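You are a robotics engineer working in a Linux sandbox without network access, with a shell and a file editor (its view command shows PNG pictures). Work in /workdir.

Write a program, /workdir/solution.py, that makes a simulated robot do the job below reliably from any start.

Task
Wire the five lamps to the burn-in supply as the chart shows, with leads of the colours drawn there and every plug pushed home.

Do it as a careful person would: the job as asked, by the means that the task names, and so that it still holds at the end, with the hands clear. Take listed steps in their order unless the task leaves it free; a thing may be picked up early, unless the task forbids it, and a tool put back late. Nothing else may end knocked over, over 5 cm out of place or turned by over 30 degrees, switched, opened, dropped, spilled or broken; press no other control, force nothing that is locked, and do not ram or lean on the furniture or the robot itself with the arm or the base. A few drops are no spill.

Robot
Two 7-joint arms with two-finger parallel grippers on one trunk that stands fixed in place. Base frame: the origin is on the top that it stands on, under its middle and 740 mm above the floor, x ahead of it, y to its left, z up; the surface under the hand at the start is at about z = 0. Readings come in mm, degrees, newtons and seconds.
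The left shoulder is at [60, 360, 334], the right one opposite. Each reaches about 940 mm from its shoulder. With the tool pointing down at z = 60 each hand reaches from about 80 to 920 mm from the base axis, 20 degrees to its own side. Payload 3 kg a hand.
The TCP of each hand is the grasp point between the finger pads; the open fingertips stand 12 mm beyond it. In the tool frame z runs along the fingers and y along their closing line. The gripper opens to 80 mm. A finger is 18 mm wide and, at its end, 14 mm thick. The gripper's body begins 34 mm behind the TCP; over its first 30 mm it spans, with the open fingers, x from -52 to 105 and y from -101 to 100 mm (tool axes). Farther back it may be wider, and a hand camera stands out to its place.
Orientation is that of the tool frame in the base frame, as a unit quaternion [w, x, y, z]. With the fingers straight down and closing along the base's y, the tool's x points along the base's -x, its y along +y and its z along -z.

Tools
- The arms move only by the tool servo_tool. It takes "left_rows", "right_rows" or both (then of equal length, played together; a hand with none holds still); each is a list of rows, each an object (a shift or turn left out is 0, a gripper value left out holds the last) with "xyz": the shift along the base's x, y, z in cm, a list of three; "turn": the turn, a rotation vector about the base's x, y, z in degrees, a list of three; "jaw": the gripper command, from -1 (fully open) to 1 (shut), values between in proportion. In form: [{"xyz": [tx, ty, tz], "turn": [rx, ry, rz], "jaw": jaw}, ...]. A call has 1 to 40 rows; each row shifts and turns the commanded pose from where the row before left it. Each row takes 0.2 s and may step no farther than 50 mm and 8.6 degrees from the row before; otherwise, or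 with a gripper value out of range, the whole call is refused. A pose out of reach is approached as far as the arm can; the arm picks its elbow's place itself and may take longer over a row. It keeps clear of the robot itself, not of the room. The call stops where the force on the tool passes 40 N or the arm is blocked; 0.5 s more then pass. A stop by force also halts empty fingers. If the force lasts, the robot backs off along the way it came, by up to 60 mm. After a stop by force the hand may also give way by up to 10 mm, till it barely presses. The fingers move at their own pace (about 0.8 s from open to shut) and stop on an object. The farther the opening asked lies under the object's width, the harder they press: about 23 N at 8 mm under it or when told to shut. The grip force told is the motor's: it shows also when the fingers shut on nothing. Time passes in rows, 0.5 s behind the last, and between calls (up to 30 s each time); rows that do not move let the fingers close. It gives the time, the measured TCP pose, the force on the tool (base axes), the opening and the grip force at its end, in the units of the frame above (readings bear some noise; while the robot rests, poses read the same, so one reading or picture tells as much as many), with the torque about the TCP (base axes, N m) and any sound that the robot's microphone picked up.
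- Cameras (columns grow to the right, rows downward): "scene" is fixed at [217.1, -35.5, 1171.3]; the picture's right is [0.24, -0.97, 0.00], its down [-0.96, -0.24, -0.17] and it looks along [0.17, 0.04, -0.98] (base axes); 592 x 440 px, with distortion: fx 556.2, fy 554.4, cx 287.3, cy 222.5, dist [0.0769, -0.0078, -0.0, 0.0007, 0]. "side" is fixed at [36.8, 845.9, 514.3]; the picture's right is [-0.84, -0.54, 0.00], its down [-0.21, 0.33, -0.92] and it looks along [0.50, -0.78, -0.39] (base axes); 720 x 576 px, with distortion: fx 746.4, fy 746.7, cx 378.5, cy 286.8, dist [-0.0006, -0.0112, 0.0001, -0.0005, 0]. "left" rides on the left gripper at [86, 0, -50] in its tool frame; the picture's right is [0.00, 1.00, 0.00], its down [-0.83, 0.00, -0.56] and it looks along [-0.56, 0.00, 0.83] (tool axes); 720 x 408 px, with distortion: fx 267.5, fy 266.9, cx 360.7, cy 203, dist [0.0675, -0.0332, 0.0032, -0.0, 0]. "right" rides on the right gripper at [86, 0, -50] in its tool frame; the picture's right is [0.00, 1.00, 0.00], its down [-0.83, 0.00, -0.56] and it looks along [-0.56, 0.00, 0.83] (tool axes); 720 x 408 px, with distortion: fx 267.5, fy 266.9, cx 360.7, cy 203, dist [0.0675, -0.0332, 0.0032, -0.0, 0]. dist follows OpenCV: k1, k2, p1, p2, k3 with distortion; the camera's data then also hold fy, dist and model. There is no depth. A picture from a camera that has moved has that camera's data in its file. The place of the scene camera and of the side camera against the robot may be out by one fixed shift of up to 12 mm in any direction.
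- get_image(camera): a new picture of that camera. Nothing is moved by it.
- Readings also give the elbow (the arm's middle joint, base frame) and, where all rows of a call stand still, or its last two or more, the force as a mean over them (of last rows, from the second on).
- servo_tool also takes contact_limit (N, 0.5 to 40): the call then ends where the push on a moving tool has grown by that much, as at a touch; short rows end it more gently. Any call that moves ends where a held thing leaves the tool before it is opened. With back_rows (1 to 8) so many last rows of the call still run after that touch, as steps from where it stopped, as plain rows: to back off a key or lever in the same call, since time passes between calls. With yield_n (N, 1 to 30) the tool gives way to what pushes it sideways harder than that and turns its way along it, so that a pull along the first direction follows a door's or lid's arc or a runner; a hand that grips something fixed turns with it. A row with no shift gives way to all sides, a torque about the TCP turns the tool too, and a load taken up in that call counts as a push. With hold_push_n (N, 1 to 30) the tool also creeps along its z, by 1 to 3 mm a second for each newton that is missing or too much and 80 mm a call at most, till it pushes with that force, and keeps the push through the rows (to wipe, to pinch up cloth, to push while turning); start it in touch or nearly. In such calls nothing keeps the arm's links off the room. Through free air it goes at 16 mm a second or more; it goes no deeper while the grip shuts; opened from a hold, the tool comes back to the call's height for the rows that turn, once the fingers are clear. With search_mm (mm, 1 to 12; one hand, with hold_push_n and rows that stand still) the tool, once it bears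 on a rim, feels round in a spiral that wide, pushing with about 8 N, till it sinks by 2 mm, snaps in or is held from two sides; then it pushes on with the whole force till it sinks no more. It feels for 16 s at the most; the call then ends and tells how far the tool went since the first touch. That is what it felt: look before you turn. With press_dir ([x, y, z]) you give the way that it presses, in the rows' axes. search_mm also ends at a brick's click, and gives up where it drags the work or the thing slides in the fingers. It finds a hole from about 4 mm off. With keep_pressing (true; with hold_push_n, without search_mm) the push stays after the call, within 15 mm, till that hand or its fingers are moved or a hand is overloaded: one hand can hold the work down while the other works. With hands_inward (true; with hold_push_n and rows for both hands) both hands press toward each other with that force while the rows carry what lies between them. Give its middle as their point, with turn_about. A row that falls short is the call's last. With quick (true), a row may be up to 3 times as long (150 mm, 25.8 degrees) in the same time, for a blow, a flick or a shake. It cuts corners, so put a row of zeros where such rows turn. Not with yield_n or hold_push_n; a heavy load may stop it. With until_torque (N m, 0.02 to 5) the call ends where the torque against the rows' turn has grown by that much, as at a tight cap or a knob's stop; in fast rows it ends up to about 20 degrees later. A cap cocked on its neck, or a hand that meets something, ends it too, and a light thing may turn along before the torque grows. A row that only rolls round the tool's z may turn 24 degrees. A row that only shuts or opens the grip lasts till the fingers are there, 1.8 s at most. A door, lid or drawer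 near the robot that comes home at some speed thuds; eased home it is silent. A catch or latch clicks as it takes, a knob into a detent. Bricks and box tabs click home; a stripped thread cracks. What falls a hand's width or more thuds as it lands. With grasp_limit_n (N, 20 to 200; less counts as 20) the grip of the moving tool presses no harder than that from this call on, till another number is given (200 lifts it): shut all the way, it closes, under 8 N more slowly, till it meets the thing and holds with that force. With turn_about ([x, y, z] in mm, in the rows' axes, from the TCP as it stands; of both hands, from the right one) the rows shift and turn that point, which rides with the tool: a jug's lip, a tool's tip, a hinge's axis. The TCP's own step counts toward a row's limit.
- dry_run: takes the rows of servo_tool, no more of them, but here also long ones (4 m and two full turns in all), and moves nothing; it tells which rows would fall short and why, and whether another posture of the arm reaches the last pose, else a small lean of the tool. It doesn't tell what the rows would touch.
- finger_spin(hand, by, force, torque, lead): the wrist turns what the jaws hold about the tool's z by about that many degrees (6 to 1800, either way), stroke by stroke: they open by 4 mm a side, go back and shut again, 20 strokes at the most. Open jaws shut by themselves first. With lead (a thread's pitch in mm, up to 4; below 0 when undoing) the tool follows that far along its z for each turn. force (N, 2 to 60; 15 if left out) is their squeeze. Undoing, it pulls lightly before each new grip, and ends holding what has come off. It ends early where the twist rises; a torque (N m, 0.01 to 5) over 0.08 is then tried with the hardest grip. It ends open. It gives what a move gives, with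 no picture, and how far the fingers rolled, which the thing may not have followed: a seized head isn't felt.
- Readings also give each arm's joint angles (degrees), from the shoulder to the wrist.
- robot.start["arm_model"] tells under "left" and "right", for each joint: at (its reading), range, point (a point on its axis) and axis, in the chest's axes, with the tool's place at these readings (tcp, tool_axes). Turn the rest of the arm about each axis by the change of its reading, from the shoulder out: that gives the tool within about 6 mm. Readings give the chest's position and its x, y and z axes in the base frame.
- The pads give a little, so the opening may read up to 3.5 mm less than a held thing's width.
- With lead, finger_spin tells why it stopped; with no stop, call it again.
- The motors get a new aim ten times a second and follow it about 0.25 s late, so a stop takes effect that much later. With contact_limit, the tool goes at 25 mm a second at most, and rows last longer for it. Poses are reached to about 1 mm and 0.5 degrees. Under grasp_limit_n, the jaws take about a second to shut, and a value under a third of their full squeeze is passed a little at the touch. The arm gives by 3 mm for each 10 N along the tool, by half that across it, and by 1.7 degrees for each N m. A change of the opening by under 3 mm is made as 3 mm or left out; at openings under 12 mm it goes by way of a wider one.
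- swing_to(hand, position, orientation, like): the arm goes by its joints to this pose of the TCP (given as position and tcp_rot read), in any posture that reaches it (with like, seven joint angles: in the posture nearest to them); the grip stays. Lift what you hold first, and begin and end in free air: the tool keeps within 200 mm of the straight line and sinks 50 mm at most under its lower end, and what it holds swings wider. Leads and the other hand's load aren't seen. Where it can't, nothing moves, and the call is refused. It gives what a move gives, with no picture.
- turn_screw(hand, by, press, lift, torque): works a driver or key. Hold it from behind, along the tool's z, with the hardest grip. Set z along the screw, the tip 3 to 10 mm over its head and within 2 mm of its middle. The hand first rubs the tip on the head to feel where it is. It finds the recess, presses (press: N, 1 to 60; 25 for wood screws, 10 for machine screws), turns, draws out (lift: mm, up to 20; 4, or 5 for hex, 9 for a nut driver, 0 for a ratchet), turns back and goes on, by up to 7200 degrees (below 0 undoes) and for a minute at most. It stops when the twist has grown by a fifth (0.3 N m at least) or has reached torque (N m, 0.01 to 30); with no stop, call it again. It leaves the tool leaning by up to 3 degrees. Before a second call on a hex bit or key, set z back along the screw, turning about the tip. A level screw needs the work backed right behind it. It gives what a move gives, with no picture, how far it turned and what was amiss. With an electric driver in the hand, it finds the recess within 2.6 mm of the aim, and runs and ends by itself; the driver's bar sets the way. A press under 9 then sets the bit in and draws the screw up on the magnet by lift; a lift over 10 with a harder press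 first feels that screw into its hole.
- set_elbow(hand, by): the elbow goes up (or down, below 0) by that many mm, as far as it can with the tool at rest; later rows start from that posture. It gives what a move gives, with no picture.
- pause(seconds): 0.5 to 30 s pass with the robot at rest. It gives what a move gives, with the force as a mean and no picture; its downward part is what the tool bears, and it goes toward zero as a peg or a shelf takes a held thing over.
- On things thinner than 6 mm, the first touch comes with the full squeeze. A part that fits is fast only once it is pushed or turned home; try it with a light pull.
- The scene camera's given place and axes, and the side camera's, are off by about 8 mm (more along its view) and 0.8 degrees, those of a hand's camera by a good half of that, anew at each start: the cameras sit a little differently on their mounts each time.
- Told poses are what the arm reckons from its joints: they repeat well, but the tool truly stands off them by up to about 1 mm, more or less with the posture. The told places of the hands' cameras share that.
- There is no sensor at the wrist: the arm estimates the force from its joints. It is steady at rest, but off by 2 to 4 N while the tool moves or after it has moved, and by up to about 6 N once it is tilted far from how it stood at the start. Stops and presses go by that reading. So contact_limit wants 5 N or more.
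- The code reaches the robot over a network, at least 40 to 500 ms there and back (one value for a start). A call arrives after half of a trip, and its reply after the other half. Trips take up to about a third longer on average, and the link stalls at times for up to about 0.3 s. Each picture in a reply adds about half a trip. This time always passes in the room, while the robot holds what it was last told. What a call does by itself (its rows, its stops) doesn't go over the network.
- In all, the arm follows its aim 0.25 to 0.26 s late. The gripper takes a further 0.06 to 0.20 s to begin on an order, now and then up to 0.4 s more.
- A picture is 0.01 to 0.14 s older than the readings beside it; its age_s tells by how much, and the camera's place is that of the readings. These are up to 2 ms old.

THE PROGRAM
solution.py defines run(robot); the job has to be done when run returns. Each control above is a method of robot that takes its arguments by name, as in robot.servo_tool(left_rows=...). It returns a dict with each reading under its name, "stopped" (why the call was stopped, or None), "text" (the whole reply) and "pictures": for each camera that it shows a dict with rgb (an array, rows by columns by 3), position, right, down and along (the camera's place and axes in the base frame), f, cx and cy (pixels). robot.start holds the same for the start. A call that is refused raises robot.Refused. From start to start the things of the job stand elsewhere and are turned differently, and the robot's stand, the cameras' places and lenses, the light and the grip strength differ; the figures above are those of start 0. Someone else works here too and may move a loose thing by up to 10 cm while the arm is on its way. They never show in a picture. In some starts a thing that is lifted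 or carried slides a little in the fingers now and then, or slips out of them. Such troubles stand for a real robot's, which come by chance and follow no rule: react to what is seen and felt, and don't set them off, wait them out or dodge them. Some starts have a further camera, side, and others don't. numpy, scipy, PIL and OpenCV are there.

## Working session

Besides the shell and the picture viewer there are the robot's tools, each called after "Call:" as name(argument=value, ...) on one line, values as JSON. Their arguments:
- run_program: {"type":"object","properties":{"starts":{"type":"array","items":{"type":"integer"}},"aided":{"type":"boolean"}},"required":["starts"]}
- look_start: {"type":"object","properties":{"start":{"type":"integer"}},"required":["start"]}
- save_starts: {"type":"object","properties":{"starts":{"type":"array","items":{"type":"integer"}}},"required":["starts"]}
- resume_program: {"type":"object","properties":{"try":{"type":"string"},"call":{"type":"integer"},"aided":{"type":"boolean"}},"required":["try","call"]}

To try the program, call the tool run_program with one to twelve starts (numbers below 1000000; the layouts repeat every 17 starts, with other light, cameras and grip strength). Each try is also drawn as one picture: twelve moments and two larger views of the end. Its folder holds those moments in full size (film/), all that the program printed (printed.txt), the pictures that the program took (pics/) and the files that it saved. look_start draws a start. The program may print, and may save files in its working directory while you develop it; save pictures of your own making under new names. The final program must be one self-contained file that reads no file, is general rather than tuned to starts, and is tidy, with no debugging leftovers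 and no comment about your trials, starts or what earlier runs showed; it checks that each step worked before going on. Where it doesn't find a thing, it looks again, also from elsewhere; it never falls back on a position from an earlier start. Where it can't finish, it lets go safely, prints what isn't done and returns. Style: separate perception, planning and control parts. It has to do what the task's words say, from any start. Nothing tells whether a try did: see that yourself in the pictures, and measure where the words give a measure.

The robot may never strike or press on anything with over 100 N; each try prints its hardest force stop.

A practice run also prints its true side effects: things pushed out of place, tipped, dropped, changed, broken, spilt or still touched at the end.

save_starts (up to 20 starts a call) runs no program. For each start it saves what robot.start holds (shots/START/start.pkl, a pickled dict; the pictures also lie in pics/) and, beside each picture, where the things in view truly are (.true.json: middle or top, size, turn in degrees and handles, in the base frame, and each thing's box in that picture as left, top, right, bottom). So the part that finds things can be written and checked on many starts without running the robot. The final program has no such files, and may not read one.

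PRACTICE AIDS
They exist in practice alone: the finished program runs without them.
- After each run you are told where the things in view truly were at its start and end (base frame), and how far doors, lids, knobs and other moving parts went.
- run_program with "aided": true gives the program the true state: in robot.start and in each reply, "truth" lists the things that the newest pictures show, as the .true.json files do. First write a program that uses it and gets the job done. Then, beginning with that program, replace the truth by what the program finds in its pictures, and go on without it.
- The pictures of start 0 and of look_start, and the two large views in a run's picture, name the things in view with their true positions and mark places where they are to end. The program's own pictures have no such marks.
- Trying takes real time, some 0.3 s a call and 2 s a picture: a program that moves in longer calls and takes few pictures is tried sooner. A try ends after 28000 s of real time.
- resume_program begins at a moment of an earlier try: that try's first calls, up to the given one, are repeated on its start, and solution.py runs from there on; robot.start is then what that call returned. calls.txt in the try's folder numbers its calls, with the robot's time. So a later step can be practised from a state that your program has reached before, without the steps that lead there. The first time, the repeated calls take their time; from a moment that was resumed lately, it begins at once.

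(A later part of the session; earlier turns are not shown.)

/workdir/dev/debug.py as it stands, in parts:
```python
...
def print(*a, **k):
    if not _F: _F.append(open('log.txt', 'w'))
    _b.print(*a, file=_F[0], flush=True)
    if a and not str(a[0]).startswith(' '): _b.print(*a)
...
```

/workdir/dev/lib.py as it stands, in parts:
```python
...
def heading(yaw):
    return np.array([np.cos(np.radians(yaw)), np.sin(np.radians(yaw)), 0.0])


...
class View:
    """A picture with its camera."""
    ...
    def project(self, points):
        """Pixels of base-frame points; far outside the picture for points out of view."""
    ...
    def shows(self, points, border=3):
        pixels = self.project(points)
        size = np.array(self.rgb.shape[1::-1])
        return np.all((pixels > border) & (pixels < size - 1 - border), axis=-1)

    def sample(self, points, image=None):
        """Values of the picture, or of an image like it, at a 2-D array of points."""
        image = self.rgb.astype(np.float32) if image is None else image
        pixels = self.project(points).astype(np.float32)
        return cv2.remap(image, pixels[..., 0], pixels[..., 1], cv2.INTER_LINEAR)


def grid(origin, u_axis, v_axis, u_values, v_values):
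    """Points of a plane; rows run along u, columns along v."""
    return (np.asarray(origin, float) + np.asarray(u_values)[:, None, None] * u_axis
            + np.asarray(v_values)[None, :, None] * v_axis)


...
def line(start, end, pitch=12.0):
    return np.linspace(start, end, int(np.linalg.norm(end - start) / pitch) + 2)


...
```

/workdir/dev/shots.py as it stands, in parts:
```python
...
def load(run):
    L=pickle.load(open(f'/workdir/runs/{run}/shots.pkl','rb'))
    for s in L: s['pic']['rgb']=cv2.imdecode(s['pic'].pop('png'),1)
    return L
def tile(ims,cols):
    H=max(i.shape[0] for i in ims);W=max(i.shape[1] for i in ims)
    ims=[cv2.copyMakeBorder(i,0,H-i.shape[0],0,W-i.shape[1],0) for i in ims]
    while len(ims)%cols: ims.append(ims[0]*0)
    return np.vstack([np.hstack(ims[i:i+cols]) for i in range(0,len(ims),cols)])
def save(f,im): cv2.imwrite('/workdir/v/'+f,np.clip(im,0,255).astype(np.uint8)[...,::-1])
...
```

Call:
run_program(starts=[7,9,11,12], aided=true)

```text
start 7: the program ran to its end; ended at 646 s after 185 calls; force stops 0; side effects: none; picture: runs/026_start7/film.png
truly, at the start (base frame, mm): red lead middle [410.0, 177.0, 3.0]; red plug middle [514.0, 222.0, 7.0], turned -64.0 degrees; red plug middle [533.0, 183.0, 7.0], turned -64.0 degrees; blue lead middle [268.0, 258.0, 3.0]; blue plug middle [382.0, 296.0, 7.0], turned -82.0 degrees; blue plug middle [388.0, 252.0, 7.0], turned -82.0 degrees; green lead middle [349.0, -257.0, 3.0]; green plug middle [469.0, -269.0, 7.0], turned -106.0 degrees; green plug middle [457.0, -311.0, 7.0], turned -106.0 degrees; black lead middle [285.0, 352.0, 3.0]; black plug middle [402.0, 380.0, 7.0], turned -87.0 degrees; black plug middle [404.0, 337.0, 7.0],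 turned -87.0 degrees; orange lead middle [427.0, -369.0, 3.0]; orange plug middle [537.0, -319.0, 7.0], turned -76.0 degrees; orange plug middle [547.0, -362.0, 7.0], turned -76.0 degrees; wiring chart middle [712.0, 343.0, 133.0], turned -90.0 degrees
truly, at the end (base frame, mm): red lead middle [317.0, 617.0, 4.0]; red plug middle [361.0, 537.0, 7.0], turned 34.0 degrees; red plug middle [382.0, 499.0, 7.0], turned 10.0 degrees; blue lead middle [338.0, 271.0, 4.0]; blue plug middle [221.0, 195.0, 7.0], turned 120.0 degrees; blue plug middle [467.0, 271.0, 8.0], turned -66.0 degrees; green lead middle [361.0, 166.0, 5.0]; green plug middle [254.0, 106.0, 7.0], turned -62.0 degrees; green plug middle [261.0, 125.0, 7.0], turned -71.0 degrees; black lead middle [408.0, 431.0, 19.0]; black plug middle [533.0, 387.0, 8.0], turned 110.0 degrees; black plug middle [261.0, 403.0, 7.0], turned 110.0 degrees; orange lead middle [332.0, -507.0, 16.0]; orange plug middle [198.0, -569.0, 7.0], turned -70.0 degrees; orange plug middle [410.0, -409.0, 7.0], turned 108.0 degrees
landed red 205 (array([-51.,  10.]), -20)
landed green 175 None
landed orange 73 (array([-40.,  11.]), -11)
landed blue -73 (array([-43.,  -9.]), -8)
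landed green -103 (array([-50.,  22.]), -3)
landed black -55 (array([-17., -14.]), 20)
real time 320 cpu 40

start 9: the program ran to its end; ended at 729 s after 211 calls; force stops 0; side effects: none; picture: runs/026_start9/film.png
truly, at the start (base frame, mm): red lead middle [311.0, 131.0, 3.0]; red plug middle [429.0, 106.0, 7.0], turned -112.0 degrees; red plug middle [412.0, 66.0, 7.0], turned -112.0 degrees; blue lead middle [253.0, 204.0, 3.0]; blue plug middle [369.0, 231.0, 7.0], turned -87.0 degrees; blue plug middle [372.0, 188.0, 7.0], turned -90.0 degrees; green lead middle [429.0, -466.0, 3.0]; green plug middle [525.0, -466.0, 7.0], turned -68.0 degrees; green plug middle [542.0, -506.0, 7.0], turned -68.0 degrees; black lead middle [252.0, 275.0, 3.0]; black plug middle [366.0, 313.0, 7.0], turned -82.0 degrees; black plug middle [372.0, 270.0, 7.0], turned -82.0 degrees; orange lead middle [329.0, -526.0, 3.0]; orange plug middle [444.0, -489.0, 7.0], turned -83.0 degrees; orange plug middle [449.0, -533.0, 7.0], turned -83.0 degrees; wiring chart middle [636.0, 228.0, 133.0], turned -81.0 degrees
truly, at the end (base frame, mm): red lead middle [397.0, 304.0, 45.0]; red plug middle [357.0, 402.0, 8.0], turned -135.0 degrees; red plug middle [363.0, 188.0, 8.0], turned -180.0 degrees; blue lead middle [340.0, -399.0, 3.0]; blue plug middle [391.0, -513.0, 7.0], turned -166.0 degrees; blue plug middle [400.0, -487.0, 7.0], turned -148.0 degrees; green lead middle [283.0, -446.0, 4.0]; green plug middle [223.0, -285.0, 7.0], turned 60.0 degrees; green plug middle [412.0, -537.0, 7.0], turned -54.0 degrees; black lead middle [281.0, 207.0, 7.0]; black plug middle [221.0, 90.0, 7.0], turned 142.0 degrees; black plug middle [378.0, 263.0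, 8.0], turned -40.0 degrees; orange lead middle [325.0, 243.0, 4.0]; orange plug middle [426.0, 226.0, 7.0], turned 94.0 degrees; orange plug middle [227.0, 151.0, 7.0], turned -50.0 degrees
landed red 79 (array([-49.,   4.]), 6)
MISSED green False
landed orange 109 (array([-35.,  -8.]), -26)
landed red -73 (array([-49.,   8.]), -4)
FAILED lay blue
landed green 49 (array([-5., 16.]), 94)
landed black 97 (array([-43.,   1.]), -7)
landed red 109 (array([-42.,  14.]), -2)
real time 412 cpu 49

start 11: the program ran to its end; ended at 900 s after 221 calls; force stops 0; side effects: none; picture: runs/026_start11/film.png
truly, at the start (base frame, mm): red lead middle [257.0, 167.0, 4.0]; red plug middle [361.0, 226.0, 7.0], turned -74.0 degrees; red plug middle [373.0, 184.0, 7.0], turned -74.0 degrees; blue lead middle [168.0, 155.0, 3.0]; blue plug middle [279.0, 199.0, 7.0], turned -79.0 degrees; blue plug middle [288.0, 155.0, 7.0], turned -79.0 degrees; green lead middle [314.0, -265.0, 4.0]; green plug middle [421.0, -290.0, 7.0], turned -123.0 degrees; green plug middle [420.0, -336.0, 7.0], turned -119.0 degrees; black lead middle [355.0, 253.0, 3.0]; black plug middle [448.0, 278.0, 7.0], turned -53.0 degrees; black plug middle [475.0, 243.0, 7.0], turned -53.0 degrees; orange lead middle [372.0, -308.0, 3.0]; orange plug middle [483.0, -355.0, 7.0], turned -124.0 degrees; orange plug middle [458.0, -391.0, 7.0], turned -123.0 degrees; wiring chart middle [636.0, 306.0, 133.0], turned -86.0 degrees
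truly, at the end (base frame, mm): red lead middle [338.0, -561.0, 4.0]; red plug middle [408.0, -504.0, 7.0], turned -70.0 degrees; red plug middle [228.0, -537.0, 7.0], turned 91.0 degrees; blue lead middle [278.0, 189.0, 18.0]; blue plug middle [394.0, 276.0, 8.0], turned 157.0 degrees; blue plug middle [236.0, 37.0, 8.0], turned 173.0 degrees; green lead middle [423.0, 455.0, 7.0]; green plug middle [466.0, 382.0, 8.0], turned -27.0 degrees; green plug middle [507.0, 522.0, 7.0], turned 104.0 degrees; black lead middle [603.0, -537.0, 37.0]; black plug middle [580.0, -436.0, 7.0], turned 180.0 degrees; black plug middle [529.0, -466.0, 7.0], turned 171.0 degrees; orange lead middle [387.0, -374.0, 15.0]; orange plug middle [265.0, -300.0, 8.0], turned -113.0 degrees; orange plug middle [509.0, -385.0, 8.0], turned 47.0 degrees
landed red 205 (array([-75., -16.]), 17)
landed green -157 (array([-34., -23.]), 45)
landed orange -55 (array([-24.,  62.]), -12)
landed red 73 None
landed blue -61 (array([-24., -10.]), 5)
landed green 67 (array([-63.,  43.]), 3)
landed black 181 (array([-84., -26.]), 29)
landed red 103 (array([-42.,  -3.]), 22)
real time 484 cpu 49

start 12: the program ran to its end; ended at 726 s after 213 calls; force stops 0; side effects: none; picture: runs/026_start12/film.png
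truly, at the start (base frame, mm): red lead middle [253.0, 232.0, 3.0]; red plug middle [365.0, 189.0, 7.0], turned -122.0 degrees; red plug middle [342.0, 151.0, 7.0], turned -122.0 degrees; blue lead middle [357.0, 241.0, 3.0]; blue plug middle [469.0, 232.0, 7.0], turned -91.0 degrees; blue plug middle [468.0, 188.0, 7.0], turned -91.0 degrees; green lead middle [482.0, -444.0, 3.0]; green plug middle [574.0, -367.0, 7.0], turned -60.0 degrees; green plug middle [595.0, -405.0, 7.0], turned -60.0 degrees; black lead middle [363.0, 465.0, 3.0]; black plug middle [470.0, 411.0, 7.0], turned -127.0 degrees; black plug middle [444.0, 376.0, 7.0], turned -127.0 degrees; orange lead middle [296.0, -419.0, 3.0]; orange plug middle [414.0, -391.0, 7.0], turned -87.0 degrees; orange plug middle [416.0, -435.0, 7.0], turned -87.0 degrees; wiring chart middle [679.0, 313.0, 133.0], turned -91.0 degrees
truly, at the end (base frame, mm): red lead middle [516.0, -427.0, 14.0]; red plug middle [433.0, -273.0, 14.0], turned -139.0 degrees; red plug middle [421.0, -547.0, 8.0], turned -76.0 degrees; blue lead middle [382.0, 180.0, 6.0]; blue plug middle [266.0, 142.0, 7.0], turned -79.0 degrees; blue plug middle [418.0, 277.0, 7.0], turned 126.0 degrees; green lead middle [419.0, -462.0, 7.0]; green plug middle [359.0, -303.0, 7.0], turned 169.0 degrees; green plug middle [359.0, -591.0, 8.0], turned -78.0 degrees; black lead middle [288.0, 618.0, 5.0]; black plug middle [350.0, 522.0, 7.0], turned 58.0 degrees; black plug middle [166.0, 673.0, 7.0], turned -117.0 degrees; orange lead middle [395.0, -300.0, 15.0]; orange plug middle [440.0, -366.0, 7.0], turned 96.0 degrees; orange plug middle [250.0, -264.0, 7.0], turned 90.0 degrees
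landed red -91 (array([-28.,  -9.]), -19)
landed green 157 (array([-42.,  20.]), -59)
landed orange 55 (array([-72.,   5.]), 10)
landed red -79 (array([-56., -10.]), -46)
landed blue 103 (array([-39.,  -3.]), 7)
landed green -61 (array([-10.,   7.]), -79)
landed black 85 (array([-55.,  -7.]), -3)
MISSED red True
real time 370 cpu 40
```

```bash
cd /workdir; python3 -c "
import cv2,numpy as np
cv2.imwrite('v/a.png',np.vstack([cv2.imread(f'runs/026_start{r}/hook.png') for r in (7,9,11,12)]))"; for r in 7 9 11 12; do grep -c thud runs/026_start$r/log.txt; done; grep -B3 -A4 "FAILED" runs/026_start9/log.txt | cut -c1-260; python3 - <<'EOF'
import pickle,os,json,glob
d=sorted(glob.glob('/workdir/shots/*'))[0]; print(os.listdir(d))
EOF
```

```text
0
0
0
0
  #124 servo r t=377 p=[173.8, 181.4, 13.1] F=[0.9, -1.3, 2.3] w=27.5 j=[-63, -44, 144, 120, 49, 32, -90]
  #125 servo r t=379 p=[173.8, 181.4, 13.1] F=[1.0, -1.0, 2.3] w=2.6 j=[-63, -44, 144, 120, 49, 32, -90]
  #126 servo r t=428 p=[354.1, -516.4, 132.8] F=[0.1, -1.5, 1.2] w=2.6 j=[-137, 60, 94, 161, -76, 63, -128] right hand out of reach, approached as far as the arm can: row 36 (row 36: the arm would meet the robot's body; short by 8.0 mm and 0.0 degrees)
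FAILED lay blue
  #127 servo r t=438 p=[457.9, -324.9, 132.4] F=[0.0, -1.2, -0.8] w=2.6 j=[-91, 53, 88, 150, -71, 58, -92] stopped in row 7 (right hand): the force on the tool changed by as much as was asked; the commanded pose now lies on the row's line, as far along as the 
  #128 servo r t=440 p=[457.2, -324.9, 116.9] F=[0.6, -0.5, 0.9] w=2.6 j=[-89, 53, 85, 150, -73, 56, -92] stopped in row 1 (right hand): the force on the tool changed by as much as was asked; the commanded pose now lies on the row's line, as far along as the t
  #129 servo r t=446 p=[451.9, -333.2, 117.1] F=[-21.6, -27.6, 8.2] w=23.4 j=[-91, 53, 85, 151, -73, 57, -93]
  #130 servo r t=447 p=[456.9, -324.4, 177.0] F=[-1.1, 0.4, 0.1] w=28.5 j=[-97, 54, 98, 150, -64, 62, -96]
['start.pkl', 'pics']
```

View /workdir/v/a.png

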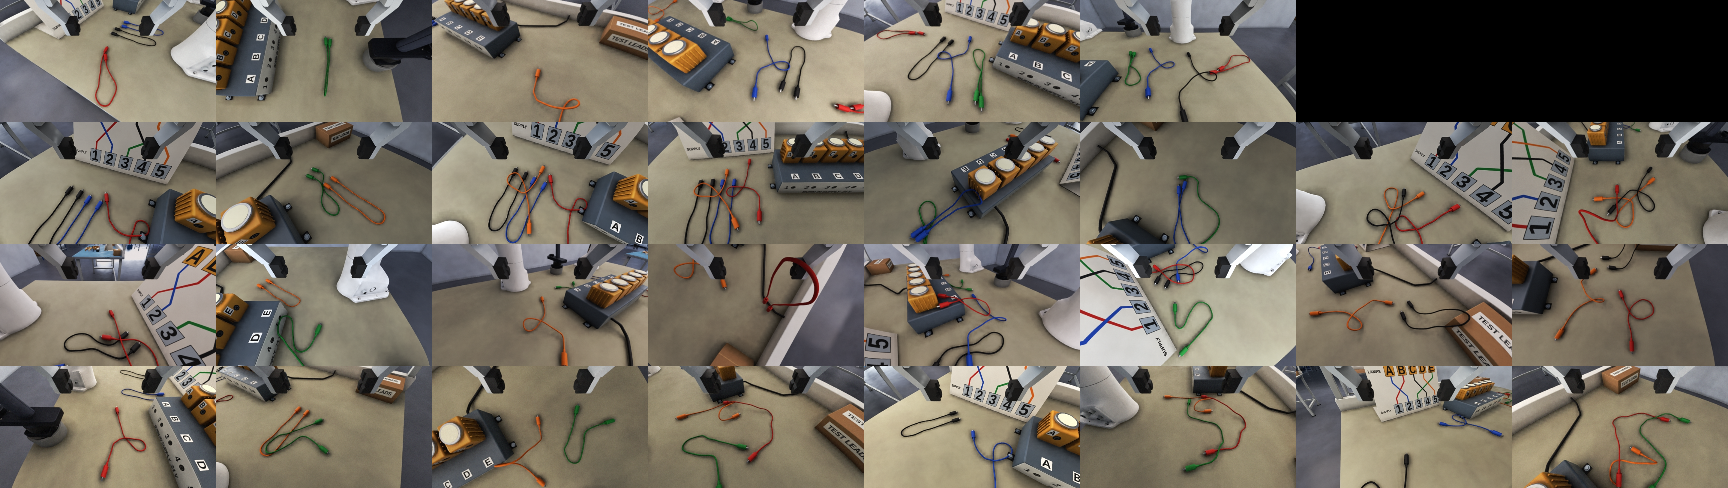

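```bash
cd /workdir; grep -n -A12 "^ tow" runs/026_start11/log.txt | grep -A12 "ahead=73" | cut -c1-330; cd dev; python3 - <<'EOF'
from lib import *; from shots import *
L=load('026_start11'); ks=[k for k,s in enumerate(L) if 'survey' not in s['by'] and 'calib' not in s['by']]
print([(k,L[k]['n'],L[k]['by'][-22:]) for k in ks])
import json
im=cv2.imread('/workdir/start0/pics/000_scene.png')[...,::-1]
k=ks[9]
ims=[L[j]['pic']['rgb'][::-1,::-1].copy() for j in (k-1,k,k+1)]+[cv2.resize(im,(720,408))]
save('a.png',tile(ims,2))
EOF
```

```text
112: tow Hold(colour='red', hand='right', pose=Pose(xyz=array([456.5, 195.4,  15.4]), yaw=119.00213297863658, pitch=32.0), opening=28.0, cost=3.3614003554746135, place=array([456.3, 195.8,   7. ]), yaw=119.00213297863658, plug=None, ahead=73.0) Pose(xyz=array([ 600., -300.,    7.]), yaw=120, pitch=0.0)
113-  #103 servo r t=347 p=[456.6, 195.7, 249.9] F=[3.1, -0.4, 1.1] w=80.1 j=[33, 50, 47, 69, -56, 100, -40]
114-  #104 servo r t=350 p=[456.4, 194.9, 110.2] F=[4.0, 2.0, 0.6] w=80.1 j=[34, 59, 43, 73, -60, 89, -34]
115-  #105 image right shot28
116-  close Hold(colour='red', hand='right', pose=Pose(xyz=array([455. , 194.6,  15.4]), yaw=125.29038109353436, pitch=32.0), opening=28.0, cost=2.7558514647185826, place=array([454.8, 194.9,   2. ]), yaw=125.29038109353436, plug=None, ahead=0.0)
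117-  #106 servo r t=352 p=[454.9, 194.1, 33.2] F=[2.9, 2.5, 0.7] w=28.0 j=[35, 65, 40, 74, -65, 82, -35]
118-  #107 servo r t=354 p=[454.8, 194.1, 16.5] F=[4.7, 1.6, 2.2] w=28.0 j=[36, 66, 39, 73, -66, 81, -34]
119-  #108 servo r t=356 p=[455.0, 194.8, 15.2] F=[2.5, 1.6, 2.4] w=28.0 j=[36, 67, 38, 73, -66, 81, -34] stopped in row 6 (right hand): the force on the tool changed by as much as was asked; the commanded pose now lies on the row's line, as far along as the tool got
120-  #109 servo r t=357 p=[455.0, 194.4, 16.3] F=[3.0, 1.1, 0.2] w=28.0 j=[36, 66, 39, 74, -66, 80, -34]
121-  #110 servo r t=359 p=[454.8, 194.4, 16.1] F=[2.0, 1.7, 0.5] w=3.1 j=[36, 66, 39, 74, -66, 80, -34]
122-  #111 servo r t=415 p=[721.8, -515.8, 366.7] F=[3.0, 0.8, -0.6] w=3.1 j=[-20, 13, 12, 104, -37, 48, -108]
123-  #112 servo r t=417 p=[739.8, -543.7, 367.0] F=[3.3, 2.1, 0.5] w=3.1 j=[-21, 16, 11, 99, -36, 48, -110]
124-  #113 set_e r t=418 p=[739.8, -543.5, 367.1] F=[3.4, 2.2, 0.4] w=3.1 j=[-21, 16, 11, 99, -36, 48, -110] right hand out of reach, approached as far as the arm can: row 1
[(0, 4, '/study_chart/view_from'), (1, 6, '/find_supply/view_from'), (13, 38, 'take/aim_at/close_look'), (14, 48, '<module>/run/run'), (18, 60, 'take/aim_at/close_look'), (19, 70, '<module>/run/run'), (23, 81, 'take/aim_at/close_look'), (24, 93, '<module>/run/run'), (28, 105, 'take/aim_at/close_look'), (29, 118, '<module>/run/run'), (33, 130, 'take/aim_at/close_look'), (34, 142, '<module>/run/run'), (38, 154, 'take/aim_at/close_look'), (39, 166, '<module>/run/run'), (43, 178, 'take/aim_at/close_look'), (44, 189, '<module>/run/run'), (48, 201, 'take/aim_at/close_look'), (49, 213, '<module>/run/run')]
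```

View /workdir/v/a.png

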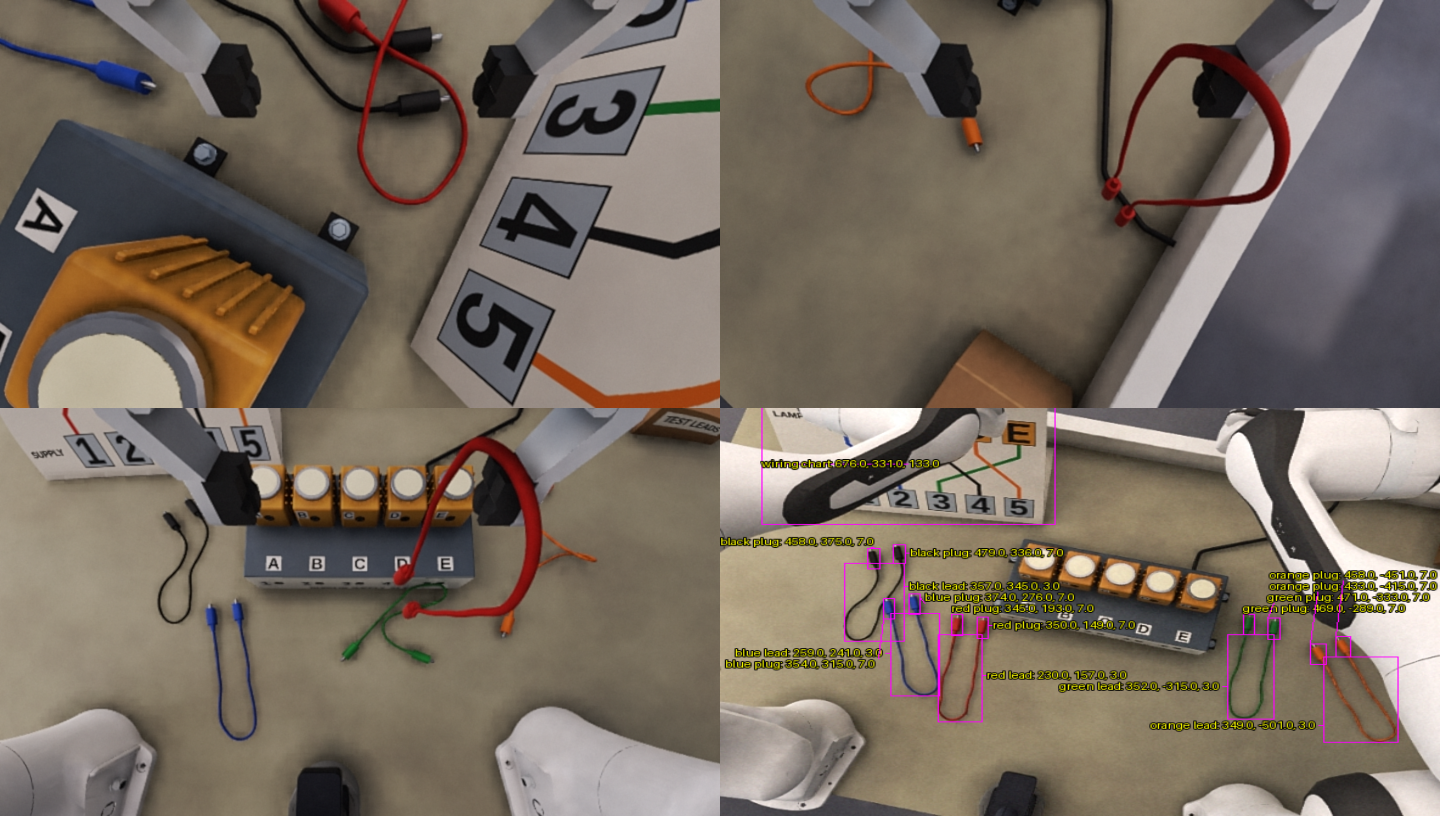

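```bash
cd /workdir/dev; python3 - <<'EOF'
from lib import *; from shots import *; import glob,pickle,os
ims=[]
xs=np.arange(1000,-150,-4.); ys=np.arange(950,-950,-4.); G=grid([0,0,0],heading(0),heading(90),xs,ys)
for r in ('026_start7','026_start9','026_start11','026_start12','018_start25','015_start33'):
    L=load(r); im=np.zeros(G.shape,np.float32); best=np.full(G.shape[:2],1e9)
    for s in [s for s in L if 'survey' in s['by']][:4]+L[:2]:
        v=View(s['pic']); d=np.linalg.norm((G-v.position)[...,:2],axis=-1); d[~(v.shows(G)&(v.project(G)[...,1]<v.finger_row))]=1e9
        c=v.sample(G); im[d<best]=c[d<best]; best=np.minimum(best,d)
    im=im.astype(np.uint8)
    for x in (0,600,800): cv2.line(im,(0,int((1000-x)/4)),(475,int((1000-x)/4)),(0,255,255),1)
    for y in (-700,-500,700): cv2.line(im,(int((950-y)/4),0),(int((950-y)/4),300),(0,255,255),1)
    ims.append(im)
save('a.png',tile(ims,3))
EOF
```

```text
(no output)
```

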